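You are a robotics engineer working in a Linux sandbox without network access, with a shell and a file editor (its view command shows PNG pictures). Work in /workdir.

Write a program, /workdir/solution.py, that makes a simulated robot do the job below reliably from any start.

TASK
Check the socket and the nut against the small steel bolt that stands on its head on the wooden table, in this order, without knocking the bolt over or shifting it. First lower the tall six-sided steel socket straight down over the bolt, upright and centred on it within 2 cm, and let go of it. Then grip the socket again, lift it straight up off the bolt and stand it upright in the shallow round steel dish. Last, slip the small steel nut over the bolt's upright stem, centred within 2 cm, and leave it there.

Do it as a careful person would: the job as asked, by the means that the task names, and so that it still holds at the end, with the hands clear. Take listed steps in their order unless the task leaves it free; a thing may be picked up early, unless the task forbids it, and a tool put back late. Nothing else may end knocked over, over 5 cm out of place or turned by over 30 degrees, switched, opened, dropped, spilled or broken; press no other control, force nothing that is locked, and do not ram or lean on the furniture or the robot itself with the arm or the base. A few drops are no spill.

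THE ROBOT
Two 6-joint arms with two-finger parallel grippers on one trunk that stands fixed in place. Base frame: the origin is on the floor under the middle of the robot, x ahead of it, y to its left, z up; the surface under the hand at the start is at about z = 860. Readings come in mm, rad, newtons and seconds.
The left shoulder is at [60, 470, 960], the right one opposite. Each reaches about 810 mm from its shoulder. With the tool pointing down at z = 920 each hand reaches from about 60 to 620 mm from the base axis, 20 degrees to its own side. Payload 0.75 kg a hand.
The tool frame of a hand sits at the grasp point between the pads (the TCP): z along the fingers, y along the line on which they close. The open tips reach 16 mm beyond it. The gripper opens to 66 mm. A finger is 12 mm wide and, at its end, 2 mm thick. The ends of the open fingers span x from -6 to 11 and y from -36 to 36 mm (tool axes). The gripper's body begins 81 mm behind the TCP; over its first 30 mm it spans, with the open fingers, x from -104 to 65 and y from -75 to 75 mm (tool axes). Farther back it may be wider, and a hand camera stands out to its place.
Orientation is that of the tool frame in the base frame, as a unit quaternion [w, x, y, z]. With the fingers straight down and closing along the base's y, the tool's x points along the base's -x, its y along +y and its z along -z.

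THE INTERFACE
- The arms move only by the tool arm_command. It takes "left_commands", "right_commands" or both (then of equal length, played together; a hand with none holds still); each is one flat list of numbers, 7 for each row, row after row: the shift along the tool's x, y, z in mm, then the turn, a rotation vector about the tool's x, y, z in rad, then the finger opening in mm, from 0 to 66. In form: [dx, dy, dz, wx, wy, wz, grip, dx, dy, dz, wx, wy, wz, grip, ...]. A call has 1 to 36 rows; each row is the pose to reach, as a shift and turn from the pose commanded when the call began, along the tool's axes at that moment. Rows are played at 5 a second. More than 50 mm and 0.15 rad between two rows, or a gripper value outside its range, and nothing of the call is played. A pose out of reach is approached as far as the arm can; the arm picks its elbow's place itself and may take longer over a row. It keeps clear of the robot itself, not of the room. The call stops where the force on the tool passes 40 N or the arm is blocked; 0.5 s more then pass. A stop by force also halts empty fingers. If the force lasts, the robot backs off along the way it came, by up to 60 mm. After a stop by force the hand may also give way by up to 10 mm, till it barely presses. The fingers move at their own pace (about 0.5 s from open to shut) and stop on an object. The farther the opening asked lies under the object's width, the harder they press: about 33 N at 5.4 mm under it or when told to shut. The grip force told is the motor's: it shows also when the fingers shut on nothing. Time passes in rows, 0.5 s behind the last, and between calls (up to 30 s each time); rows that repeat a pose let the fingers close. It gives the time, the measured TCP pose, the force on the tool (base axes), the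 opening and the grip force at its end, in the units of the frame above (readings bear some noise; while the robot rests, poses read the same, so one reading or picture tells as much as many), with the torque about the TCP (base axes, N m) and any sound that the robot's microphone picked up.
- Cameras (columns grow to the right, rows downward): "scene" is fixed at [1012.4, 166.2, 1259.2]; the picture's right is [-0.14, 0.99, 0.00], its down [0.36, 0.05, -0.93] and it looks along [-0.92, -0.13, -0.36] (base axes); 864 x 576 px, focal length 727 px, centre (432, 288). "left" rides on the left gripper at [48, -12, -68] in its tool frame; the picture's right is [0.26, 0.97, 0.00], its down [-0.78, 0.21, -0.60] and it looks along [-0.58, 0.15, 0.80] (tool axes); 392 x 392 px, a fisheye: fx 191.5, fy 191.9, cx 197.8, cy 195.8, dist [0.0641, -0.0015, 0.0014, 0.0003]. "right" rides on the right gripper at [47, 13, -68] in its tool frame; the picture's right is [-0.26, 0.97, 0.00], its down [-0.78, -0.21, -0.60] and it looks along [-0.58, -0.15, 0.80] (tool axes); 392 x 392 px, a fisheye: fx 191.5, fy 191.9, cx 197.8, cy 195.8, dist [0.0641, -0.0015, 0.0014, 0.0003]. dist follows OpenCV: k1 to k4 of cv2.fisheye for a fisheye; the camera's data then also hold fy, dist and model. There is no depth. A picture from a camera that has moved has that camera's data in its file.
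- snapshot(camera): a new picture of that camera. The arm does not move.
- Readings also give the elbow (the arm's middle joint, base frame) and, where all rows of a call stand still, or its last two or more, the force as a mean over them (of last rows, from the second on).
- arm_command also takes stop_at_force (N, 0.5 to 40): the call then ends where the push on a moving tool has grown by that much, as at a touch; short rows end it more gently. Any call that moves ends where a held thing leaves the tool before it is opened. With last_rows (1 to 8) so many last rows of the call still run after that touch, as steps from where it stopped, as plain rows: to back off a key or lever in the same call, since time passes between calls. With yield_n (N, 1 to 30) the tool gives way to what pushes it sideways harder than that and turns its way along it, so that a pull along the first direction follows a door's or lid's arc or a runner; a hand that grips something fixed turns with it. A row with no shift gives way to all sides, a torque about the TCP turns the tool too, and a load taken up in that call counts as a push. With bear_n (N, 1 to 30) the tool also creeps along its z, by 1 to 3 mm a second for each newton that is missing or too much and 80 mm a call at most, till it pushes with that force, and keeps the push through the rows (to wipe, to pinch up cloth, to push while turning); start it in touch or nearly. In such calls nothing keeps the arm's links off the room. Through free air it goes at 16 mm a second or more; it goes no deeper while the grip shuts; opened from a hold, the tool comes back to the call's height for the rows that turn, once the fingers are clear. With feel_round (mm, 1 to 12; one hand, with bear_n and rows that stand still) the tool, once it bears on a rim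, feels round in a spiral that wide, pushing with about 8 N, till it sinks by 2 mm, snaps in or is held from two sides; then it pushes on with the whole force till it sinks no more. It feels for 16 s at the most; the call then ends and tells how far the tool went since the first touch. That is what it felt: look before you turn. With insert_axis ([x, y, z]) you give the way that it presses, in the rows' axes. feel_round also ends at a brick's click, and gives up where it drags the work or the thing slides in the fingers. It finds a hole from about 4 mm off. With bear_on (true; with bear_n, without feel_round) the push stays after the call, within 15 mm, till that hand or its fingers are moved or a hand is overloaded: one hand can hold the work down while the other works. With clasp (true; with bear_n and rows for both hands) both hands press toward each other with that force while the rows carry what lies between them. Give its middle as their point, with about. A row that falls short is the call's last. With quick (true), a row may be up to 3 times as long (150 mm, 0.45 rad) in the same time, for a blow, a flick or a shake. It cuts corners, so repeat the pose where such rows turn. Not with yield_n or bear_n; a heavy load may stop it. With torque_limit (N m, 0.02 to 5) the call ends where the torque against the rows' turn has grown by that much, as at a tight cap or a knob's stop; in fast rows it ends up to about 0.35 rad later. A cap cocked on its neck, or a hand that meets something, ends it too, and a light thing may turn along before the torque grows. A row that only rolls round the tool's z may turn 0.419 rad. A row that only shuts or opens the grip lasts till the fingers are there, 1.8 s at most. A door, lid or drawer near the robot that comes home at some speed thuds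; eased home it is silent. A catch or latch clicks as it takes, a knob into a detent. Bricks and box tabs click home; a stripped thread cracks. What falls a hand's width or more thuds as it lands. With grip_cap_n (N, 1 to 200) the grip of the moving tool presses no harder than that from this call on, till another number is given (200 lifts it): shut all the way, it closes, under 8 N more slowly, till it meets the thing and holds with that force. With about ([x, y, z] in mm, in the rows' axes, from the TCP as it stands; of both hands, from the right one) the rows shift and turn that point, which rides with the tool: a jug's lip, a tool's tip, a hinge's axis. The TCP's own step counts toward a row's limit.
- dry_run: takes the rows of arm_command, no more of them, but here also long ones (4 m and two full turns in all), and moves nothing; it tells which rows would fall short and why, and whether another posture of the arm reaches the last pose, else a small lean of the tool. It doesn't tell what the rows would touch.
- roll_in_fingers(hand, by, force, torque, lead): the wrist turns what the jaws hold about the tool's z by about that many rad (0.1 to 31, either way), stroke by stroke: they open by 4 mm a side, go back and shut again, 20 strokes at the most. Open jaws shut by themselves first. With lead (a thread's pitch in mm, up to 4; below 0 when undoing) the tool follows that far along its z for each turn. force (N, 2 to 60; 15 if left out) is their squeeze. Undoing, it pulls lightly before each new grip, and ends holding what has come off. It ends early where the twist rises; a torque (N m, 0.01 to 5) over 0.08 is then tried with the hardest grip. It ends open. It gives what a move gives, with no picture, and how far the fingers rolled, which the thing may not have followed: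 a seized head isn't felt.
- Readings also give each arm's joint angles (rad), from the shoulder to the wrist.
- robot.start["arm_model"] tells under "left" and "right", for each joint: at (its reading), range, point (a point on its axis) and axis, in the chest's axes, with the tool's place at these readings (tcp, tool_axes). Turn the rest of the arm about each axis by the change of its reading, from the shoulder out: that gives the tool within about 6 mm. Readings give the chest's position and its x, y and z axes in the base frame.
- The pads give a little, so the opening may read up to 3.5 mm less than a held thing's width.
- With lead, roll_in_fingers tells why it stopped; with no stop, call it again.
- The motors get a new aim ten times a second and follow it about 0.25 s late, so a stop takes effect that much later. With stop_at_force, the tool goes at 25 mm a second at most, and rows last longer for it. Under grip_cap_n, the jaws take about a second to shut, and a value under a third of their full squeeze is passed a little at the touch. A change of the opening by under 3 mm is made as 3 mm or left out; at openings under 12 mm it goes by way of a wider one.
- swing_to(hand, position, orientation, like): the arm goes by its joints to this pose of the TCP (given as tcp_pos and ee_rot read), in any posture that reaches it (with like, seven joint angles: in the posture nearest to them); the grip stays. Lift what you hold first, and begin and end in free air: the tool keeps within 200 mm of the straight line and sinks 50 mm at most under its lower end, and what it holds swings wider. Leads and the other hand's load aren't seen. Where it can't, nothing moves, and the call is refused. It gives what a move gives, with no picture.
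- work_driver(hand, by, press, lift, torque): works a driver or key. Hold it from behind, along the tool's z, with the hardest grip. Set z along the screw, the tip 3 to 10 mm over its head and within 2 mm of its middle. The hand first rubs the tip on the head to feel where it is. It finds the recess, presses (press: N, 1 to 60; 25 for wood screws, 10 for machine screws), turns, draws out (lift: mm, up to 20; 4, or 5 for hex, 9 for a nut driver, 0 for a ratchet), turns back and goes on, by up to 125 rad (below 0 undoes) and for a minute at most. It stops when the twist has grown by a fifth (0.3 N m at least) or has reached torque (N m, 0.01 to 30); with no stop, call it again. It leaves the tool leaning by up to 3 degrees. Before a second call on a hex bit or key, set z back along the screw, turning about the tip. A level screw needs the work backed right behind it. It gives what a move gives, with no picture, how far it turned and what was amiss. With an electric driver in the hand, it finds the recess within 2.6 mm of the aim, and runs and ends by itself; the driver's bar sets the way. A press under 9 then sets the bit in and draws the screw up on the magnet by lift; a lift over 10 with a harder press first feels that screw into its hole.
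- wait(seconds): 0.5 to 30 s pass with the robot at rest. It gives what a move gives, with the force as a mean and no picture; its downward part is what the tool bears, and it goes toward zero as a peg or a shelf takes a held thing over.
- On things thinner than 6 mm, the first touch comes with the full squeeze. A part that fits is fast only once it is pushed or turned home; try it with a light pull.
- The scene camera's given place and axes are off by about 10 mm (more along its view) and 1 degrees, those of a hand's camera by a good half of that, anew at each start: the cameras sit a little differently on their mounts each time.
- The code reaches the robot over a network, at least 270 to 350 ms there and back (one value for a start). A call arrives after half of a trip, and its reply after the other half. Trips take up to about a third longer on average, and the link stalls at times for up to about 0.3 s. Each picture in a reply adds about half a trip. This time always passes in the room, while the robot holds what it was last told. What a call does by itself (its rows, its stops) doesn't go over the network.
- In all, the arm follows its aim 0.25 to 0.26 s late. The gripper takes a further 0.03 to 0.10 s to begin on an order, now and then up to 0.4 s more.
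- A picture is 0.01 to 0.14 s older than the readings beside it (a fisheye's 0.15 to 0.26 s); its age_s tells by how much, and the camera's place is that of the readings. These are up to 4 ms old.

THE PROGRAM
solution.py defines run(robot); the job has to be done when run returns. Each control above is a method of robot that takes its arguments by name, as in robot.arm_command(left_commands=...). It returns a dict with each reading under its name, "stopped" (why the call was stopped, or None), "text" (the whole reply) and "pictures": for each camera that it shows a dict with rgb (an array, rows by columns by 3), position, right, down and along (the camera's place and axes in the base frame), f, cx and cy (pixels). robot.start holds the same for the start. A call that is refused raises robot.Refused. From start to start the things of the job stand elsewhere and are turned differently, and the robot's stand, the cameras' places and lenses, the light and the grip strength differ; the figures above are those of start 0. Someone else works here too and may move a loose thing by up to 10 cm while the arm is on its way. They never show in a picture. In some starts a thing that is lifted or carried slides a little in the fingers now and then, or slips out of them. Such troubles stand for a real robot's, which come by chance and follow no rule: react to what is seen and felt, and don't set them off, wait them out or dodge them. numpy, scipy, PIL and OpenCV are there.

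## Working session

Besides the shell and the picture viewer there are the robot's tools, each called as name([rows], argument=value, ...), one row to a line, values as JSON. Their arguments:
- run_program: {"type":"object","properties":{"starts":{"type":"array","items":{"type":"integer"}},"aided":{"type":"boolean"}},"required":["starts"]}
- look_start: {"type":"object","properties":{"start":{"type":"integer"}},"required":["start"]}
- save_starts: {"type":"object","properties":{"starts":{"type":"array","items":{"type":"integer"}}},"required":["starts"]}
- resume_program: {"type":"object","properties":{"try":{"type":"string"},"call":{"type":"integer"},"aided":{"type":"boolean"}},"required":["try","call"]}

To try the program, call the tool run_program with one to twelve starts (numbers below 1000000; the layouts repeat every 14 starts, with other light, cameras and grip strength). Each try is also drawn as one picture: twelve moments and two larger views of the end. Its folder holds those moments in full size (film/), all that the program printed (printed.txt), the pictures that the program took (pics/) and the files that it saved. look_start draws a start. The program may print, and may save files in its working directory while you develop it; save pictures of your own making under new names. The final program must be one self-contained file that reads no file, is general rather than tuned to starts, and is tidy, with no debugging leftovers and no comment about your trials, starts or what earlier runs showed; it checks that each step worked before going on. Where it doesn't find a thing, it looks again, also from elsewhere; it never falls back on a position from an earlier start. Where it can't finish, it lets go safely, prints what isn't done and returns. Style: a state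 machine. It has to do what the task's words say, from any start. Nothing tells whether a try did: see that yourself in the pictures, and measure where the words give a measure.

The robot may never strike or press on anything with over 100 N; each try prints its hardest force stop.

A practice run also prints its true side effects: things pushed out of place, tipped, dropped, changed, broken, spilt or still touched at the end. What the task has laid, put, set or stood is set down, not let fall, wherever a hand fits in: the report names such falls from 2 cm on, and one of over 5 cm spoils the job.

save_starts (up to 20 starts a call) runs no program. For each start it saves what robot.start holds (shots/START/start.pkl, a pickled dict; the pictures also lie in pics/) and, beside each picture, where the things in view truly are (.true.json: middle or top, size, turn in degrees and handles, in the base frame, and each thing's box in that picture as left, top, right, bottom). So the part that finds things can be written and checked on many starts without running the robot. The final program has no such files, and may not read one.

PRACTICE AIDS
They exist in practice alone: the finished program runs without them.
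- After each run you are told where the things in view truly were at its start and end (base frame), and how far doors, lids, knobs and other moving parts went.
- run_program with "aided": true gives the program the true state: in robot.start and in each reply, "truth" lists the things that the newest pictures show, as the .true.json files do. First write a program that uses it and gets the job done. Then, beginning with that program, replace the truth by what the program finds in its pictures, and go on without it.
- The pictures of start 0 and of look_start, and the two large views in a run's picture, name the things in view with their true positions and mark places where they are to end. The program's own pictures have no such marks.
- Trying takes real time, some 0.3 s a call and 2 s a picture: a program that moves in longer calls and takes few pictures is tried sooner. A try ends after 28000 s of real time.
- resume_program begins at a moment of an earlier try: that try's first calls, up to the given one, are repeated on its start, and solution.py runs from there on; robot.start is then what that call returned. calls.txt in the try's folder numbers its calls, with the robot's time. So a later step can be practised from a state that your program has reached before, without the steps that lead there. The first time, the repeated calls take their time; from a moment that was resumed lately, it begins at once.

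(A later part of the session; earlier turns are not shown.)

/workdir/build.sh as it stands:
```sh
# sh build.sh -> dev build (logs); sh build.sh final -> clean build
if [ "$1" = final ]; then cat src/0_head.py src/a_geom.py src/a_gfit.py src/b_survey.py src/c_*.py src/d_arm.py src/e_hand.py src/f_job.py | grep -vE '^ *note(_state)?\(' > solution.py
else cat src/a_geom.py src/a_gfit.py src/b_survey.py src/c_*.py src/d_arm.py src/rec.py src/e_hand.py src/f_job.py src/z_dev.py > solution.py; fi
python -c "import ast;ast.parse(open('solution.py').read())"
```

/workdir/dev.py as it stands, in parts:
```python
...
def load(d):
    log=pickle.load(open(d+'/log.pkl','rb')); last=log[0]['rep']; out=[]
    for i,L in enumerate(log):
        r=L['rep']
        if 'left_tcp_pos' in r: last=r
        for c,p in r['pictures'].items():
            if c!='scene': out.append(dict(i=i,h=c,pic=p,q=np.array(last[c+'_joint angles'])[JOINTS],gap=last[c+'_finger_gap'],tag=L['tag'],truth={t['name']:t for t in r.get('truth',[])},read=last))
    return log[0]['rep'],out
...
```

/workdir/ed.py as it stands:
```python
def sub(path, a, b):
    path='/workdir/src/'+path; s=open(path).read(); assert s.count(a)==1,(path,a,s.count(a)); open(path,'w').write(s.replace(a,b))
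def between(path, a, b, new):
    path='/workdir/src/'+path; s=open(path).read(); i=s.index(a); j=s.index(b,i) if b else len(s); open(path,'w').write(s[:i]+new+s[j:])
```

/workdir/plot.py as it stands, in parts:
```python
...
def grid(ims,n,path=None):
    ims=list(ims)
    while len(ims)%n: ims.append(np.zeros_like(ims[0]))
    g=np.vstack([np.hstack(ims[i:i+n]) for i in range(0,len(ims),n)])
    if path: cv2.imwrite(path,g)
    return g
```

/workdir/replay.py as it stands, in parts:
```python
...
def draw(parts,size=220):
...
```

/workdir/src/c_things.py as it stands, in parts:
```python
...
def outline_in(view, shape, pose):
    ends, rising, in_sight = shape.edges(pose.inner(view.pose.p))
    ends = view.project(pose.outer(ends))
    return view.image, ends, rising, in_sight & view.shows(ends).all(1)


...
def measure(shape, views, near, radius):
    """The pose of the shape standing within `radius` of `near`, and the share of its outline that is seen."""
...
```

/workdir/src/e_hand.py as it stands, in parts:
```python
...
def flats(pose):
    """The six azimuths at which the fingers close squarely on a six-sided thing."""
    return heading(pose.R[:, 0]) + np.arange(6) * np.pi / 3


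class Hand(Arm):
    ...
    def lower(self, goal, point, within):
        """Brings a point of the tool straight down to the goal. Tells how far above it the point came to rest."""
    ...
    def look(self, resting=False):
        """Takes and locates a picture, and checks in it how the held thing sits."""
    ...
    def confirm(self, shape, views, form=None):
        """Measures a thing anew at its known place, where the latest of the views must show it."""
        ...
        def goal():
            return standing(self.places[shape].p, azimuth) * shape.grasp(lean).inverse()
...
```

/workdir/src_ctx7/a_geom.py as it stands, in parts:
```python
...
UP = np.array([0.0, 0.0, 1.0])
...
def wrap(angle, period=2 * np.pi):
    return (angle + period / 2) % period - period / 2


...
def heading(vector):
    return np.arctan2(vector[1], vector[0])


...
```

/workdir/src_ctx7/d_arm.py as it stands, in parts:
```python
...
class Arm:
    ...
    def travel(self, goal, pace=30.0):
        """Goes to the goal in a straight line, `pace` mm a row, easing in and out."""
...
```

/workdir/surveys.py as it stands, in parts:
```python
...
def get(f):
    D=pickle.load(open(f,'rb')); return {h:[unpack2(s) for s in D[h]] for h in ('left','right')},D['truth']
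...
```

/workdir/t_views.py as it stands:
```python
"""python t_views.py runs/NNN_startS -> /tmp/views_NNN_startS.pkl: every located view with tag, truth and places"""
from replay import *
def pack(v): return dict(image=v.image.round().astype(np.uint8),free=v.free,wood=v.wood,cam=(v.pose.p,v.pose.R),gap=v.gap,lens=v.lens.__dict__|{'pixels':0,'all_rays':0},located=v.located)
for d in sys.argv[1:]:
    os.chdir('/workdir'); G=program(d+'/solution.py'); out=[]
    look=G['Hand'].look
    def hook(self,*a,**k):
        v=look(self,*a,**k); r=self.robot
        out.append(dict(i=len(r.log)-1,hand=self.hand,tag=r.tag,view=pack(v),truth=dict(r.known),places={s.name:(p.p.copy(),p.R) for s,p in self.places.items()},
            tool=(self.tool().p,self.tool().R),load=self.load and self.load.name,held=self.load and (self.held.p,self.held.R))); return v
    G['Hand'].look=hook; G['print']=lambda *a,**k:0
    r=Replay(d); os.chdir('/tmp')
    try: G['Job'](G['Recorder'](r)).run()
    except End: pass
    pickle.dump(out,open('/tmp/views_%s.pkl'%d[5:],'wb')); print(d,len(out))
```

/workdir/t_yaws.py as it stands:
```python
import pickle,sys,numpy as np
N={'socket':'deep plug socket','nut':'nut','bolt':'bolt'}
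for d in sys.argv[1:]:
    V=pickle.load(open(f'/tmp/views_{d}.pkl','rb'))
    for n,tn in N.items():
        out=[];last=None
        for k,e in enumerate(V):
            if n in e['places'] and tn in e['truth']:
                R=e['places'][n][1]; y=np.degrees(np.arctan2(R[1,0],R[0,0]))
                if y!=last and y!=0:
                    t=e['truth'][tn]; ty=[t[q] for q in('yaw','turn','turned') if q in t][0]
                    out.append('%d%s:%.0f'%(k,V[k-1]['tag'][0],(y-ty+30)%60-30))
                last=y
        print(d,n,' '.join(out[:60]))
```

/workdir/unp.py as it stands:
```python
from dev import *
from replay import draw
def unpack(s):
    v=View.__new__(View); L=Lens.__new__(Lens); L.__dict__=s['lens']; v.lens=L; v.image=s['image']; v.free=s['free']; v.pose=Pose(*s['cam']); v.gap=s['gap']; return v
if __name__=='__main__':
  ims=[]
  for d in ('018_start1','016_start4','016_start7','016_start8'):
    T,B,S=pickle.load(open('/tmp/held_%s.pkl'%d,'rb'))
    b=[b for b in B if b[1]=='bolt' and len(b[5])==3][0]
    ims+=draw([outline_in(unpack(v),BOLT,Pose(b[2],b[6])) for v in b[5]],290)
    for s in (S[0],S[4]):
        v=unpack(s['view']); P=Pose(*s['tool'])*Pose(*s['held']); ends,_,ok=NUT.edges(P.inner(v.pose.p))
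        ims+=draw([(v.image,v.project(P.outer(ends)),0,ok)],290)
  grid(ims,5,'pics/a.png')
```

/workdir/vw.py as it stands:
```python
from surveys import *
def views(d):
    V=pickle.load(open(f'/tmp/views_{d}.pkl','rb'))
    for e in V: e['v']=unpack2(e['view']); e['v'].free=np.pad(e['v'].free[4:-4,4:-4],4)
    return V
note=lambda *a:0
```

```bash
cd /workdir && python - <<'EOF'
from ed import *
between('e_hand.py','        views = self.sights[shape] + [self.look()]','        self.lower(goal().outer','''        views = list(self.sights[shape])
        for looks in range(3):
            views.append(self.look())
            twist = wrap(flats(self.confirm(shape, views))[0] - azimuth, np.pi / 3)
            if looks and abs(twist) < 0.06:
                break
            azimuth += twist
            self.travel(goal() + UP * 12, 8.0)
''')
EOF
sh build.sh; cat t_log.py | head -20; cat t_rounds.py
```

```text
import pickle,sys,numpy as np
np.set_printoptions(precision=1,suppress=True,linewidth=200)
L=pickle.load(open(sys.argv[1]+'/log.pkl','rb')); h=sys.argv[2]
for i,l in enumerate(L):
    if int(sys.argv[3])<=i<int(sys.argv[4]) and 'time_s' in l['rep']:
        r=l['rep']; T={t['name'][:4]:t for t in r.get('truth',[])}
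        print(i,l['tag'],r['time_s'],len(l['args'].get(h+'_commands',[]))//7,r[h+'_tcp_pos'],r[h+'_finger_gap'],'F',r[h+'_force'],*[(k,[int(v) for v in T[k]['centre']],T[k]['tilt']) for k in sys.argv[5:] if k in T])
"""true yaw/tilt and bolt place at the start and end of each nut round"""
import pickle,glob,sys,re,numpy as np
for d in sorted(sum([glob.glob(f'runs/{a}*') for a in sys.argv[1:]],[])):
    L=pickle.load(open(d+'/log.pkl','rb')); lines=open(d+'/notes.txt').read().split('\n'); print(d[5:])
    marks=[(k,l.split()[1],int(l.split()[2])) for k,l in enumerate(lines) if l.startswith('==')]
    for (k,s,i),(k2,s2,j) in zip(marks,marks[1:]):
        seg=lines[k:k2]
        if s!='line_up' or not any(l.startswith('held nut') for l in seg): continue
        dips=[re.findall(r'-?\d+\.?\d*',l) for l in seg if l.startswith('dip')]
        if not dips: continue
        T=[{t['name']:t for t in l['rep']['truth']} for l in L[i:j] if 'truth' in l['rep'] and l['name']=='arm_command']; T=[t for t in T if 'nut' in t and 'bolt' in t]
        key=[k for k in T[0]['nut'] if k in('yaw','turn','turned')][0]
        dy=[(t['nut'][key]-t['bolt'][key]+30)%60-30 for t in T]
        off=np.mean([np.subtract(t['nut']['centre'],t['bolt']['centre'])[:2] for t in T[1:]],0)
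        print('  ',i,'dips',len(dips),'believed yaw %.1f'%np.mean([float(x[3]) for x in dips]),'true %.1f'%np.mean(dy[1:]),'tilt',T[0]['nut']['tilt'],T[-1]['nut']['tilt'],'bolt',T[0]['bolt']['centre'][:2],np.subtract(T[-1]['bolt']['centre'],T[0]['bolt']['centre'])[:2],'maxtilt',max(t['bolt']['tilt'] for t in T),'off',off.round(1),'z',dips[0][2],dips[-1][2],s2)
```

run_program(starts=[6,13,14,15,18,23], aided=true)

```text
start 6: the program ran to its end; ended at 664 s after 328 calls; force stops 0; side effects: none; picture: runs/029_start6/film.png
truly, at the start (base frame, mm): deep plug socket middle [450.0, 173.0, 892.0], turned 65.0 degrees; bolt middle [555.0, 6.0, 876.0], turned -165.0 degrees; parts dish middle [644.0, 153.0, 873.0], turned -17.0 degrees; nut middle [432.0, -64.0, 865.0], turned -149.0 degrees; mixing cup middle [350.0, -250.0, 911.0], turned -90.0 degrees; shop rag middle [352.0, -322.0, 865.0], its own corners [[393.0, -308.0, 861.0], [387.0, -305.0, 862.0], [377.0, -303.0, 861.0], [383.0, -273.0, 865.0]], 33% lying open; two-cycle oil bottle cap middle [550.0, -250.0, 1004.0], turned -90.0 degrees; two-cycle oil bottle middle [550.0, -250.0, 935.0], turned -90.0 degrees; stir stick middle [290.0, -380.0, 863.0], turned -90.0 degrees; rubber stamp middle [670.0, 250.0, 899.0], turned 180.0 degrees; service card middle [650.0, 350.0, 861.0], turned 180.0 degrees; coolant overflow tank middle [660.0, -130.0, 920.0], turned -90.0 degrees; mixing fuel bottle cap middle [500.0, -460.0, 1004.0], turned -90.0 degrees
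truly, at the end (base frame, mm): deep plug socket middle [640.0, 152.0, 896.0], turned 91.0 degrees; bolt middle [556.0, 6.0, 876.0], turned -167.0 degrees; parts dish middle [644.0, 153.0, 873.0], turned -17.0 degrees; nut middle [556.0, 6.0, 871.0], turned -167.0 degrees; mixing cup middle [350.0, -250.0, 911.0], turned -90.0 degrees; stir stick middle [290.0, -380.0, 863.0], turned -90.0 degrees; shop rag middle [352.0, -322.0, 865.0], its own corners [[393.0, -308.0, 861.0], [387.0, -305.0, 862.0], [377.0, -303.0, 861.0], [383.0, -273.0, 865.0]], 33% lying open; mixing fuel bottle cap middle [500.0, -460.0, 1004.0], turned -90.0 degrees; two-cycle oil bottle cap middle [550.0, -250.0, 1004.0], turned -90.0 degrees; mixing fuel bottle middle [500.0, -460.0, 935.0], turned -90.0 degrees; two-cycle oil bottle middle [550.0, -250.0, 935.0], turned -90.0 degrees
Done: lower the socket over the bolt (1.5 mm off centre).
Done: stand the socket in the dish (1.2 mm off centre).
Trouble: the bolt is not seen where it was expected.
Trouble: the nut has slid in the fingers.
Done: slip the nut over the bolt (1.6 mm off centre).

start 13: the program ran to its end; ended at 706 s after 374 calls; force stops 0; side effects: none; picture: runs/029_start13/film.png
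truly, at the start (base frame, mm): deep plug socket middle [278.0, -3.0, 892.0], turned -126.0 degrees; bolt middle [408.0, -41.0, 876.0], turned -66.0 degrees; parts dish middle [440.0, 180.0, 873.0], turned 52.0 degrees; nut middle [365.0, -116.0, 865.0], turned 109.0 degrees; mixing cup middle [300.0, -300.0, 911.0], turned -90.0 degrees; two-cycle oil bottle cap middle [500.0, -300.0, 1004.0], turned -90.0 degrees; two-cycle oil bottle middle [500.0, -300.0, 935.0], turned -90.0 degrees; shop rag middle [302.0, -372.0, 865.0], its own corners [[342.0, -358.0, 861.0], [337.0, -355.0, 862.0], [327.0, -353.0, 861.0], [333.0, -323.0, 865.0]], 33% lying open; coolant overflow tank middle [610.0, -180.0, 920.0], turned -90.0 degrees; stir stick middle [240.0, -430.0, 863.0], turned -90.0 degrees; rubber stamp middle [620.0, 200.0, 899.0], turned 180.0 degrees; coolant bottle cap middle [560.0, -410.0, 1004.0], turned -90.0 degrees
truly, at the end (base frame, mm): deep plug socket middle [440.0, 180.0, 896.0], turned -98.0 degrees; bolt middle [408.0, -41.0, 876.0], turned -67.0 degrees; parts dish middle [440.0, 180.0, 873.0], turned 52.0 degrees; nut middle [408.0, -41.0, 871.0], turned 113.0 degrees; mixing cup middle [300.0, -300.0, 911.0], turned -90.0 degrees; stir stick middle [240.0, -430.0, 863.0], turned -90.0 degrees; shop rag middle [302.0, -372.0, 865.0], its own corners [[342.0, -358.0, 861.0], [337.0, -355.0, 862.0], [327.0, -353.0, 861.0], [333.0, -323.0, 865.0]], 33% lying open; mixing fuel bottle cap middle [450.0, -510.0, 1004.0], turned -90.0 degrees; mixing fuel bottle middle [450.0, -510.0, 935.0], turned -90.0 degrees; two-cycle oil bottle middle [500.0, -300.0, 935.0], turned -90.0 degrees; coolant bottle middle [560.0, -410.0, 935.0], turned -90.0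 degrees
Done: lower the socket over the bolt (1.2 mm off centre).
Trouble: the socket has slid in the fingers.
Done: stand the socket in the dish (0.2 mm off centre).
Trouble: the nut has slid in the fingers.
Done: slip the nut over the bolt (0.4 mm off centre).

start 14: the program ran to its end; ended at 367 s after 178 calls; force stops 0; side effects: none; picture: runs/029_start14/film.png
truly, at the start (base frame, mm): deep plug socket middle [301.0, 215.0, 892.0], turned -7.0 degrees; bolt middle [346.0, -11.0, 876.0], turned -15.0 degrees; parts dish middle [477.0, 74.0, 873.0], turned -150.0 degrees; nut middle [255.0, -118.0, 865.0], turned -74.0 degrees; mixing cup middle [300.0, -250.0, 911.0], turned -90.0 degrees; two-cycle oil bottle cap middle [500.0, -250.0, 1004.0], turned -90.0 degrees; two-cycle oil bottle middle [500.0, -250.0, 935.0], turned -90.0 degrees; shop rag middle [302.0, -322.0, 865.0], its own corners [[343.0, -308.0, 861.0], [337.0, -305.0, 862.0], [327.0, -303.0, 861.0], [333.0, -273.0, 865.0]], 33% lying open; stir stick middle [240.0, -380.0, 863.0], turned -90.0 degrees; coolant overflow tank middle [610.0, -130.0, 920.0], turned -90.0 degrees; rubber stamp middle [620.0, 250.0, 899.0], turned 180.0 degrees; service card middle [600.0, 350.0, 861.0], turned 180.0 degrees; mixing fuel bottle middle [450.0, -460.0, 935.0], turned -90.0 degrees
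truly, at the end (base frame, mm): deep plug socket middle [476.0, 74.0, 896.0], turned 16.0 degrees; bolt middle [346.0, -10.0, 876.0], turned -14.0 degrees; parts dish middle [477.0, 74.0, 873.0], turned -150.0 degrees; nut middle [346.0, -11.0, 871.0], turned -74.0 degrees; mixing cup middle [300.0, -250.0, 911.0], turned -90.0 degrees; stir stick middle [240.0, -380.0, 863.0], turned -90.0 degrees; shop rag middle [302.0, -322.0, 865.0], its own corners [[343.0, -308.0, 861.0], [337.0, -305.0, 862.0], [327.0, -303.0, 861.0], [333.0, -273.0, 865.0]], 33% lying open; mixing fuel bottle cap middle [450.0, -460.0, 1004.0], turned -90.0 degrees; two-cycle oil bottle cap middle [500.0, -250.0, 1004.0], turned -90.0 degrees; mixing fuel bottle middle [450.0, -460.0, 935.0], turned -90.0 degrees; two-cycle oil bottle middle [500.0, -250.0, 935.0], turned -90.0 degrees; coolant bottle middle [560.0, -360.0, 935.0], turned -90.0 degrees
Done: lower the socket over the bolt (0.9 mm off centre).
Done: stand the socket in the dish (0.8 mm off centre).
Done: slip the nut over the bolt (0.7 mm off centre).

start 15: the program ran to its end; ended at 597 s after 286 calls; force stops 0; side effects: none; picture: runs/029_start15/film.png
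truly, at the start (base frame, mm): deep plug socket middle [290.0, 157.0, 892.0], turned -98.0 degrees; bolt middle [343.0, 87.0, 876.0], turned -98.0 degrees; parts dish middle [474.0, 79.0, 873.0], turned 15.0 degrees; nut middle [300.0, -4.0, 865.0], turned -152.0 degrees; mixing cup middle [300.0, -200.0, 911.0], turned -90.0 degrees; two-cycle oil bottle cap middle [500.0, -200.0, 1004.0], turned -90.0 degrees; shop rag middle [302.0, -272.0, 865.0], its own corners [[343.0, -258.0, 861.0], [337.0, -255.0, 862.0], [327.0, -253.0, 861.0], [333.0, -223.0, 865.0]], 33% lying open; two-cycle oil bottle middle [500.0, -200.0, 935.0], turned -90.0 degrees; stir stick middle [240.0, -330.0, 863.0], turned -90.0 degrees; coolant overflow tank middle [610.0, -80.0, 920.0], turned -90.0 degrees; rubber stamp middle [620.0, 300.0, 899.0], turned 180.0 degrees; coolant bottle middle [560.0, -310.0, 935.0], turned -90.0 degrees; service card middle [600.0, 400.0, 861.0], turned 180.0 degrees; mixing fuel bottle middle [450.0, -410.0, 935.0], turned -90.0 degrees
truly, at the end (base frame, mm): deep plug socket middle [473.0, 79.0, 896.0], turned -163.0 degrees; bolt middle [343.0, 88.0, 876.0], turned -98.0 degrees; parts dish middle [474.0, 79.0, 873.0], turned 15.0 degrees; nut middle [342.0, 87.0, 871.0], turned -98.0 degrees; stir stick middle [240.0, -330.0, 863.0], turned -90.0 degrees; mixing cup middle [300.0, -200.0, 911.0], turned -90.0 degrees; mixing fuel bottle cap middle [450.0, -410.0, 1004.0], turned -90.0 degrees; shop rag middle [302.0, -272.0, 865.0], its own corners [[343.0, -258.0, 861.0], [337.0, -255.0, 862.0], [327.0, -253.0, 861.0], [333.0, -223.0, 865.0]], 33% lying open; mixing fuel bottle middle [450.0, -410.0, 935.0], turned -90.0 degrees; two-cycle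 oil bottle cap middle [500.0, -200.0, 1004.0], turned -90.0 degrees; coolant bottle cap middle [560.0, -310.0, 1004.0], turned -90.0 degrees; two-cycle oil bottle middle [500.0, -200.0, 935.0], turned -90.0 degrees; coolant bottle middle [560.0, -310.0, 935.0], turned -90.0 degrees
Trouble: the socket has slid in the fingers.
Done: lower the socket over the bolt (1.0 mm off centre).
Done: stand the socket in the dish (0.9 mm off centre).
Trouble: the nut has slid in the fingers.
Trouble: the nut has slid in the fingers.
Done: slip the nut over the bolt (0.7 mm off centre).

start 18: the program ran to its end; ended at 803 s after 425 calls; force stops 0; side effects: none; picture: runs/029_start18/film.png
truly, at the start (base frame, mm): deep plug socket middle [356.0, 108.0, 892.0], turned 36.0 degrees; bolt middle [419.0, -63.0, 876.0], turned -125.0 degrees; parts dish middle [561.0, 67.0, 873.0], turned 17.0 degrees; nut middle [358.0, -134.0, 865.0], turned -174.0 degrees; mixing cup middle [350.0, -250.0, 911.0], turned -90.0 degrees; two-cycle oil bottle cap middle [550.0, -250.0, 1004.0], turned -90.0 degrees; shop rag middle [352.0, -322.0, 865.0], its own corners [[393.0, -308.0, 861.0], [387.0, -305.0, 862.0], [377.0, -303.0, 861.0], [383.0, -273.0, 865.0]], 33% lying open; two-cycle oil bottle middle [550.0, -250.0, 935.0], turned -90.0 degrees; stir stick middle [290.0, -380.0, 863.0], turned -90.0 degrees; mixing fuel bottle cap middle [500.0, -460.0, 1004.0], turned -90.0 degrees; coolant bottle cap middle [610.0, -360.0, 1004.0], turned -90.0 degrees; mixing fuel bottle middle [500.0, -460.0, 935.0], turned -90.0 degrees; coolant bottle middle [610.0, -360.0, 935.0], turned -90.0 degrees; coolant overflow tank middle [660.0, -130.0, 920.0], turned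 -90.0 degrees
truly, at the end (base frame, mm): deep plug socket middle [560.0, 66.0, 896.0], turned 20.0 degrees; bolt middle [419.0, -63.0, 876.0], turned -124.0 degrees; parts dish middle [561.0, 67.0, 873.0], turned 17.0 degrees; nut middle [419.0, -63.0, 871.0], turned 176.0 degrees; stir stick middle [290.0, -380.0, 863.0], turned -90.0 degrees; mixing cup middle [350.0, -250.0, 911.0], turned -90.0 degrees; shop rag middle [352.0, -322.0, 865.0], its own corners [[393.0, -308.0, 861.0], [387.0, -305.0, 862.0], [377.0, -303.0, 861.0], [383.0, -273.0, 865.0]], 33% lying open; mixing fuel bottle cap middle [500.0, -460.0, 1004.0], turned -90.0 degrees; two-cycle oil bottle cap middle [550.0, -250.0, 1004.0], turned -90.0 degrees; mixing fuel bottle middle [500.0, -460.0, 935.0], turned -90.0 degrees; two-cycle oil bottle middle [550.0, -250.0, 935.0], turned -90.0 degrees; coolant bottle cap middle [610.0, -360.0, 1004.0], turned -90.0 degrees
Done: lower the socket over the bolt (1.2 mm off centre).
Done: stand the socket in the dish (1.2 mm off centre).
Trouble: the nut is not seen where it was expected.
Trouble: the nut has slid in the fingers.
Trouble: the nut does not go over the bolt.
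Done: slip the nut over the bolt (0.4 mm off centre).

start 23: the program ran to its end; ended at 1489 s after 771 calls; force stops 0; side effects: none; picture: runs/029_start23/film.png
truly, at the start (base frame, mm): deep plug socket middle [310.0, 218.0, 892.0], turned 176.0 degrees; bolt middle [384.0, 198.0, 876.0], turned 126.0 degrees; parts dish middle [549.0, 84.0, 873.0], turned 135.0 degrees; nut middle [310.0, 68.0, 865.0], turned 24.0 degrees; mixing cup middle [350.0, -200.0, 911.0], turned -90.0 degrees; two-cycle oil bottle cap middle [550.0, -200.0, 1004.0], turned -90.0 degrees; shop rag middle [352.0, -272.0, 865.0], its own corners [[393.0, -258.0, 861.0], [387.0, -255.0, 862.0], [377.0, -253.0, 861.0], [383.0, -223.0, 865.0]], 33% lying open; two-cycle oil bottle middle [550.0, -200.0, 935.0], turned -90.0 degrees; stir stick middle [290.0, -330.0, 863.0], turned -90.0 degrees; rubber stamp middle [670.0, 300.0, 899.0], turned 180.0 degrees; coolant overflow tank middle [660.0, -80.0, 920.0], turned -90.0 degrees; service card middle [650.0, 400.0, 861.0], turned 180.0 degrees; coolant bottle cap middle [610.0, -310.0, 1004.0], turned -90.0 degrees; mixing fuel bottle cap middle [500.0, -410.0, 1004.0], turned -90.0 degrees
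truly, at the end (base frame, mm): deep plug socket middle [549.0, 85.0, 896.0], turned -159.0 degrees; bolt middle [386.0, 195.0, 876.0], turned 128.0 degrees; parts dish middle [549.0, 84.0, 873.0], turned 135.0 degrees; nut middle [386.0, 195.0, 871.0], turned 8.0 degrees; stir stick middle [290.0, -330.0, 863.0], turned -90.0 degrees; mixing cup middle [350.0, -200.0, 911.0], turned -90.0 degrees; shop rag middle [352.0, -272.0, 865.0], its own corners [[393.0, -258.0, 861.0], [387.0, -255.0, 862.0], [377.0, -253.0, 861.0], [383.0, -223.0, 865.0]], 33% lying open; mixing fuel bottle middle [500.0, -410.0, 935.0], turned -90.0 degrees; two-cycle oil bottle cap middle [550.0, -200.0, 1004.0], turned -90.0 degrees; coolant bottle cap middle [610.0, -310.0, 1004.0], turned -90.0 degrees; two-cycle oil bottle middle [550.0, -200.0, 935.0], turned -90.0 degrees
Done: lower the socket over the bolt (0.1 mm off centre).
Done: stand the socket in the dish (0.8 mm off centre).
Trouble: the nut does not go over the bolt.
Trouble: the nut does not go over the bolt.
Trouble: the nut has slid in the fingers.
Trouble: the nut does not go over the bolt.
Trouble: the nut has slid in the fingers.
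Trouble: the nut has slid in the fingers.
Done: slip the nut over the bolt (1.5 mm off centre).
```

```bash
cd /workdir; python t_rounds.py 029; grep -hE "^(seated|gauge|TROUBLE)" runs/029_start*/notes.txt | cut -c1-120
```

```text
029_start13
   214 dips 10 believed yaw 0.1 true 0.7 tilt 0 1 bolt [408.0, -41.0] [0. 0.] maxtilt 1 off [ 0.  -0.2] z -0.07 0.01 bring
   303 dips 7 believed yaw 2.0 true 2.3 tilt 0 0 bolt [408.0, -41.0] [0. 0.] maxtilt 0 off [0.1 0.7] z 0.12 0.03 bring
   340 dips 4 believed yaw -1.8 true -1.0 tilt 0 0 bolt [408.0, -41.0] [0. 0.] maxtilt 0 off [-0.6  0. ] z -0.16 -4.28 set_down
029_start14
   154 dips 2 believed yaw 0.1 true 0.5 tilt 1 1 bolt [346.0, -11.0] [0. 0.] maxtilt 0 off [0.5 0. ] z -1.62 -5.05 set_down
029_start15
   265 dips 2 believed yaw -0.0 true 0.0 tilt 0 2 bolt [343.0, 87.0] [0. 1.] maxtilt 2 off [ 0.1 -0.1] z -2.76 -3.72 set_down
029_start18
   227 dips 10 believed yaw 0.1 true 0.0 tilt 0 0 bolt [419.0, -63.0] [0. 0.] maxtilt 0 off [ 0.2 -0.3] z -0.18 0.36 bring
   264 dips 8 believed yaw 1.9 true 2.7 tilt 0 1 bolt [419.0, -63.0] [0. 0.] maxtilt 0 off [ 0.4 -0.1] z -0.13 -1.25 bring
   304 dips 9 believed yaw -1.5 true -1.4 tilt 0 1 bolt [419.0, -63.0] [0. 0.] maxtilt 0 off [0.1 0.1] z -0.18 -0.03 recover
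   383 dips 7 believed yaw 1.2 true 0.7 tilt 0 1 bolt [419.0, -63.0] [-1. -1.] maxtilt 1 off [ 0.4 -0.5] z -0.15 -6.95 set_down
029_start23
   146 dips 6 believed yaw -1.0 true 6.4 tilt 0 1 bolt [384.0, 198.0] [0. 0.] maxtilt 2 off [ 0.4 -0.4] z -0.27 -0.22 bring
   188 dips 6 believed yaw 2.2 true 3.0 tilt 0 1 bolt [384.0, 198.0] [ 0. -1.] maxtilt 0 off [ 0.4 -0.3] z -0.62 -0.2 bring
   228 dips 6 believed yaw -1.8 true -2.0 tilt 0 0 bolt [384.0, 197.0] [1. 0.] maxtilt 0 off [-0.3 -0.3] z -0.63 -0.55 recover
   292 dips 6 believed yaw 0.2 true 8.2 tilt 0 0 bolt [385.0, 197.0] [0. 0.] maxtilt 0 off [-0.1 -0.3] z 0.1 -0. bring
   330 dips 6 believed yaw 3.4 true 6.5 tilt 0 0 bolt [385.0, 197.0] [0. 0.] maxtilt 1 off [ 0.3 -0.2] z -0.07 -0.09 bring
   375 dips 6 believed yaw -2.5 true -1.0 tilt 1 1 bolt [385.0, 197.0] [0. 0.] maxtilt 0 off [ 0.3 -0.4] z -0.61 -0.4 recover
   454 dips 6 believed yaw -0.2 true 3.7 tilt 0 0 bolt [385.0, 197.0] [ 0. -1.] maxtilt 0 off [0.8 0.3] z 0. -0.06 bring
   494 dips 6 believed yaw 1.2 true 2.7 tilt 0 1 bolt [385.0, 196.0] [0. 0.] maxtilt 0 off [ 0.5 -0.1] z -0.1 -0.36 bring
   568 dips 6 believed yaw -4.2 true 4.4 tilt 0 0 bolt [385.0, 196.0] [0. 0.] maxtilt 0 off [0.4 0.5] z -0.13 -0.41 recover
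   640 dips 6 believed yaw -0.2 true -0.9 tilt 0 1 bolt [385.0, 196.0] [0. 0.] maxtilt 1 off [ 0.6 -0. ] z -0.49 -0.24 bring
   749 dips 2 believed yaw 1.9 true 2.0 tilt 0 2 bolt [385.0, 196.0] [0. 0.] maxtilt 0 off [ 0.2 -0.2] z -2.56 -3.87 set_down
029_start6
   306 dips 2 believed yaw -0.3 true -1.0 tilt 0 1 bolt [555.0, 6.0] [0. 0.] maxtilt 1 off [0. 0.] z -3.09 -6.84 set_down
TROUBLE the socket has slid in the fingers [407.28 -33.72 935.14]
TROUBLE the nut has slid in the fingers [431.88 -45.07 919.91]
seated 0.89 0.58
seated 0.91 0.49
TROUBLE the socket has slid in the fingers [371.42  94.05 933.91]
TROUBLE the nut has slid in the fingers [295.2  -14.36 888.05]
TROUBLE the nut has slid in the fingers [330.11  57.59 920.2 ]
seated 0.81 0.49
TROUBLE the nut is not seen where it was expected [ 353.71 -126.78  920.79]
TROUBLE the nut has slid in the fingers [393.27 -36.6  915.21]
TROUBLE the nut does not go over the bolt [413.74 -49.28 923.61]
seated 0.93 0.49
TROUBLE the nut does not go over the bolt [365.59 207.78 920.96]
TROUBLE the nut does not go over the bolt [366.9  207.14 921.38]
TROUBLE the nut has slid in the fingers [367.11 207.28 918.57]
TROUBLE the nut does not go over the bolt [365.46 209.06 918.68]
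gauge -0.35 [ 0.2  -0.03 -0.38]
TROUBLE the nut has slid in the fingers [348.91 188.85 920.04]
TROUBLE the nut has slid in the fingers [347.94 188.37 917.66]
seated 0.81 0.46
TROUBLE the bolt is not seen where it was expected [512.26 -56.02 943.49]
TROUBLE the nut has slid in the fingers [474.45 -29.23 886.44]
seated 0.8 0.44
```

```bash
cd /workdir && for s in 6 13 15 18 23; do echo "-- $s"; grep -B1 -A0 "^held\|^TROUBLE" runs/029_start$s/notes.txt | grep -E "^(held|TROUBLE)" | grep -B2 -A1 "TROUBLE the .* slid" | grep -v "^--" | cut -c1-110; done; (time python t_views.py runs/029_start23) 2>&1 | tail -4; python t_yaws.py 029_start23 | cut -c1-900
```

```text
-- 6
held nut [-0.01 -0.03  0.01  0.52 20.24 -0.58] 0.58
held nut [-0.7  -0.33 -1.67  8.84 93.68 -2.61] 0.58
TROUBLE the nut has slid in the fingers [474.45 -29.23 886.44]
held nut [-0.   -0.03 -0.03  0.8  -6.55 -1.87] 0.42
-- 13
held socket [ 0.49  0.43  0.    2.74 -2.59 14.65] 1.0
held socket [ -0.11  -0.17 -26.93  -1.22 -11.25  -8.98] 0.92
TROUBLE the socket has slid in the fingers [407.28 -33.72 935.14]
held socket [ 0.   -0.01  0.   -0.62 -0.18 -2.59] 0.96
held nut [-0.01 -0.06  0.09  0.    6.54 -0.8 ] 0.89
held nut [-0.41  0.07 -1.4  -0.77 16.97  3.04] 0.95
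TROUBLE the nut has slid in the fingers [431.88 -45.07 919.91]
held nut [-0.01  0.    0.03  0.65 -4.87 -5.63] 0.89
-- 15
held socket [-0.01 -0.04  0.03 -0.55 -0.93 -2.44] 0.96
held socket [ -1.37  -0.06 -45.62   2.99   5.99 -10.  ] 0.96
TROUBLE the socket has slid in the fingers [371.42  94.05 933.91]
held socket [-0.01 -0.02  0.02 -0.92  1.61 -2.66] 0.96
held nut [-1.02  0.07 -0.   -0.18  1.77 -4.05] 0.9
held nut [ 0.26 -0.04 -2.48 -4.41 19.15  9.91] 0.8
TROUBLE the nut has slid in the fingers [295.2  -14.36 888.05]
held nut [ 0.01  0.   -0.01 -0.4  -1.75  0.8 ] 0.8
held nut [ 0.01 -0.03 -0.11 -0.48 13.53 -2.79] 0.7
held nut [ -0.29  -0.07  -1.09   4.41 -27.83 -13.25] 0.75
TROUBLE the nut has slid in the fingers [330.11  57.59 920.2 ]
held nut [-0.   -0.02  0.01  0.09 -1.95 -3.03] 0.7
-- 18
held nut [ -0.26   0.1   -0.78  -0.36 -22.35  -4.3 ] 0.84
held nut [ -0.09  -0.02  -1.3    1.03 -41.68  -8.34] 0.79
TROUBLE the nut has slid in the fingers [393.27 -36.6  915.21]
held nut [-0.   -0.01  0.04 -0.18  2.18 -3.14] 0.89
-- 23
held nut [ 0.    0.09  0.16 -0.19 10.54  9.63] 0.95
held nut [ -0.03   0.22  -2.2   -6.38 -47.68  20.95] 0.84
TROUBLE the nut has slid in the fingers [367.11 207.28 918.57]
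held nut [ 0.    0.   -0.02 -0.55  6.07  2.67] 0.89
held nut [ 0.01 -0.01  0.22  0.02 17.8  -2.77] 0.95
held nut [ 0.24  0.03 -2.04  3.33 15.81 -4.34] 0.9
TROUBLE the nut has slid in the fingers [348.91 188.85 920.04]
held nut [ 0.   -0.03  0.05  0.23 -5.76 -2.15] 0.9
held nut [-0.01  0.03  0.03  0.66  5.1   4.31] 0.95
held nut [ -0.15   0.07  -1.04   0.63 -12.14   1.09] 0.85
TROUBLE the nut has slid in the fingers [347.94 188.37 917.66]
held nut [ 0.    0.   -0.04 -0.02 -0.56 -0.42] 0.8

real	4m14.017s
user	4m15.883s
sys	0m3.166s
029_start23 socket 16f:2 17t:2 18t:1 25l:2 27v:1 31f:1 32t:1 33t:1 41l:0 43v:2
029_start23 nut 47f:1 48t:2 49t:2 67r:1 71f:2 72t:1 73t:1 90r:1 94f:1 95t:2 96t:1 113r:1 117f:2 118t:2 119t:1 128r:-1 132f:2 133t:2 134t:1 145r:1 149f:2 150t:1 151t:1 157r:1 161f:2 162t:2 163t:2 171l:1
029_start23 bolt 14f:11 23b:6 24l:6 25l:6 45f:16 57b:8 58l:9 61b:3 62l:3 65b:1 66l:1 69f:17 80b:8 81l:8 84b:5 85l:3 88b:2 89l:2 92f:0 103b:3 104l:4 107b:1 108l:1 111b:1 115f:0 126b:7 127l:8 130f:-0 141b:1 142l:1 147f:1 159f:-2 170b:1 171l:-1
```

```bash
cd /workdir && cat t_show.py && python - <<'EOF'
import pickle
V=pickle.load(open('/tmp/views_029_start23.pkl','rb'))
print([(k,e['tag'][0]) for k,e in enumerate(V)][40:70])
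EOF
```

```text
"""python t_show.py run:index:SHAPE[:place name] ... draws the shape fitted near its place in that view"""
from vw import *
from replay import draw,grid
def show(a):
    d,k,form,*n=a.split(':'); V=views(d); k=int(k); S=globals()[form]; name=n[0] if n else S.name
    P=[e['places'][name] for e in V[k:]+V[:k][::-1] if name in e['places']][0]; p=P[0].copy()
    if S is SEATED: p[2]=866.5
    pose,met=measure(S,[V[k]['v']],p,3.0); print(a,V[k]['tag'],pose.p-p,round(met,2))
    o=outline_in(V[k]['v'],S,pose); return draw([o[:3]+(o[3]*False,),o],260)
grid(sum([show(a) for a in sys.argv[1:]],[]),6,'pics/a.png')
[(40, 'l'), (41, 'v'), (42, 'v'), (43, 'f'), (44, 'f'), (45, 'f'), (46, 'f'), (47, 't'), (48, 't'), (49, 't'), (50, 't'), (51, 't'), (52, 'b'), (53, 'b'), (54, 'b'), (55, 'b'), (56, 'b'), (57, 'l'), (58, 'b'), (59, 'b'), (60, 'b'), (61, 'l'), (62, 'b'), (63, 'b'), (64, 'b'), (65, 'l'), (66, 'r'), (67, 'f'), (68, 'f'), (69, 'f')]
```

```bash
cd /workdir && cat > t_show2.py <<'EOF'
"""python t_show2.py run SHAPE k k k ..."""
from vw import *
from replay import draw,grid
d,form,*ks=sys.argv[1:]; V=views(d); S=globals()[form]; out=[]
for k in map(int,ks):
    P=[e['places'][S.name] for e in V[k+1:]+V[:k+1][::-1] if S.name in e['places']][0]; p=P[0].copy()
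    pose,met=measure(S,[V[k]['v']],p,3.0); t=V[k]['truth'][{'socket':'deep plug socket'}.get(S.name,S.name)]
    ty=[t[q] for q in('yaw','turn','turned') if q in t][0]
    print(k,V[k]['tag'],(pose.p-p).round(2),round(met,2),'yaw err',round((np.degrees(heading(pose.R[:,0]))-ty+30)%60-30,1))
    o=outline_in(V[k]['v'],S,pose); out+=draw([o[:3]+(o[3]*False,),o],260)
grid(out,6,'pics/a.png')
EOF
python t_show2.py 029_start23 BOLT 43 44 54 55 56 57 58 59 60
```

```text
43 find [ 0.01 -0.02  0.  ] 0.75 yaw err -0.5
44 find [-0.23  0.49  0.  ] 0.77 yaw err 1.2
54 bring [0.19 0.22 0.  ] 0.85 yaw err 4.6
55 bring [0.24 0.02 0.  ] 0.79 yaw err 0.6
56 bring [ 0.03 -0.06  0.  ] 0.81 yaw err 1.1
57 line_up [1.49 1.04 0.  ] 0.62 yaw err 12.0
58 bring [0.1  0.01 0.  ] 0.84 yaw err 3.2
59 bring [ 0.1  -0.25  0.  ] 0.65 yaw err 3.9
60 bring [-0.   -0.08  0.  ] 0.72 yaw err -0.4
```

View /workdir/pics/a.png

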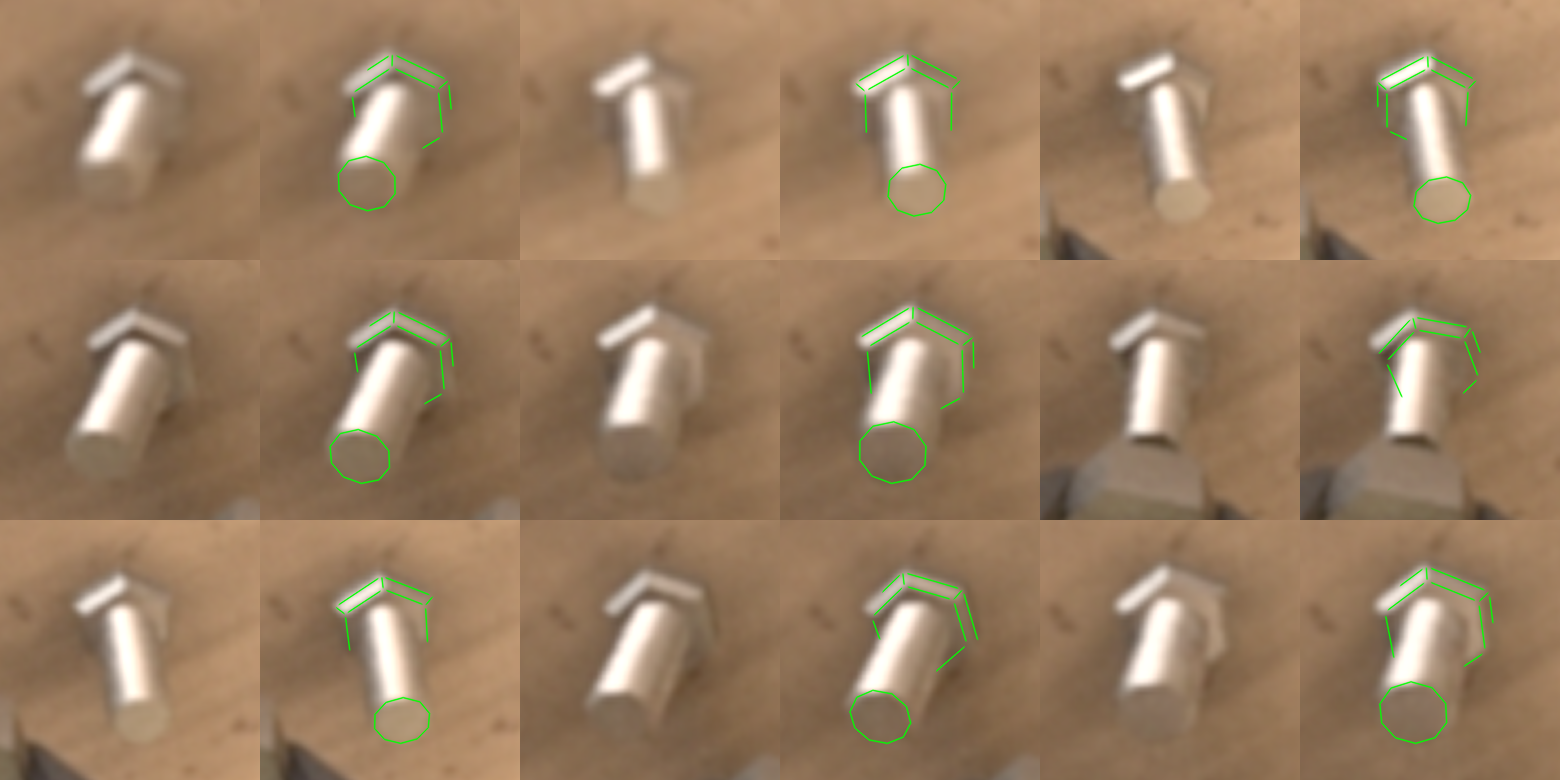

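```bash
cd /workdir && (python t_views.py runs/029_start6 runs/029_start14 runs/029_start18 > /tmp/v1.log 2>&1 &) ; python t_views.py runs/029_start13 runs/029_start15 2>&1 | tail -2; cat /tmp/v1.log; cat surveys.py | head -20; cat dev.py | head -20
```

```text
runs/029_start13 94
runs/029_start15 95
"""caches the survey views of a run: python surveys.py runs/NNN_startS ..."""
from unp import *
def pack(v): return dict(image=v.image.round().astype(np.uint8),free=v.free,wood=v.wood,cam=(v.pose.p,v.pose.R),gap=v.gap,lens=v.lens.__dict__|{'pixels':0,'all_rays':0},located=v.located)
def unpack2(s):
    v=unpack(s); v.image=s['image'].astype(np.float32); v.wood=s['wood']; v.located=s['located']; v.grey=np.log(v.image.mean(2)+8)
    L=v.lens; L.pixels=np.dstack(np.meshgrid(np.arange(392),np.arange(392))).astype(float); L.all_rays=L.rays(L.pixels).astype(np.float32); return v
def get(f):
    D=pickle.load(open(f,'rb')); return {h:[unpack2(s) for s in D[h]] for h in ('left','right')},D['truth']
if __name__=='__main__':
  os.makedirs('cache',exist_ok=True)
  for d in sys.argv[1:]:
    start,pics=load(d); D={'truth':{t['name']:t for t in start.get('truth',[])}}
    for h in ('left','right'):
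        kin=Kinematics(start,h); S=Survey(kin,start['pictures'][h]); vs=[]
        for p in [p for p in pics if p['h']==h and p['tag']=='survey'][:5]:
            r=p['read']; w,x,y,z=r[h+'_ee_rot']; q=kin.fuse(Pose(r[h+'_tcp_pos'],Rotation.from_quat([x,y,z,w]).as_matrix()),p['q'],0.0008)
            vs.append(S.add(p['pic'],q,p['gap'])); D['truth'].update(p['truth'])
        D[h]=[pack(v) for v in vs]
    pickle.dump(D,open('cache/%s.pkl'%d.split('start')[1],'wb'))
import pickle,glob,time,sys,os
import numpy as np,cv2
from plot import grid,panel
for f in sorted(glob.glob('/workdir/src/[a-d]_*.py')): exec(compile(open(f).read(),f,'exec'))
def load(d):
    log=pickle.load(open(d+'/log.pkl','rb')); last=log[0]['rep']; out=[]
    for i,L in enumerate(log):
        r=L['rep']
        if 'left_tcp_pos' in r: last=r
        for c,p in r['pictures'].items():
            if c!='scene': out.append(dict(i=i,h=c,pic=p,q=np.array(last[c+'_joint angles'])[JOINTS],gap=last[c+'_finger_gap'],tag=L['tag'],truth={t['name']:t for t in r.get('truth',[])},read=last))
    return log[0]['rep'],out
np.set_printoptions(precision=2,suppress=True,linewidth=170)
```

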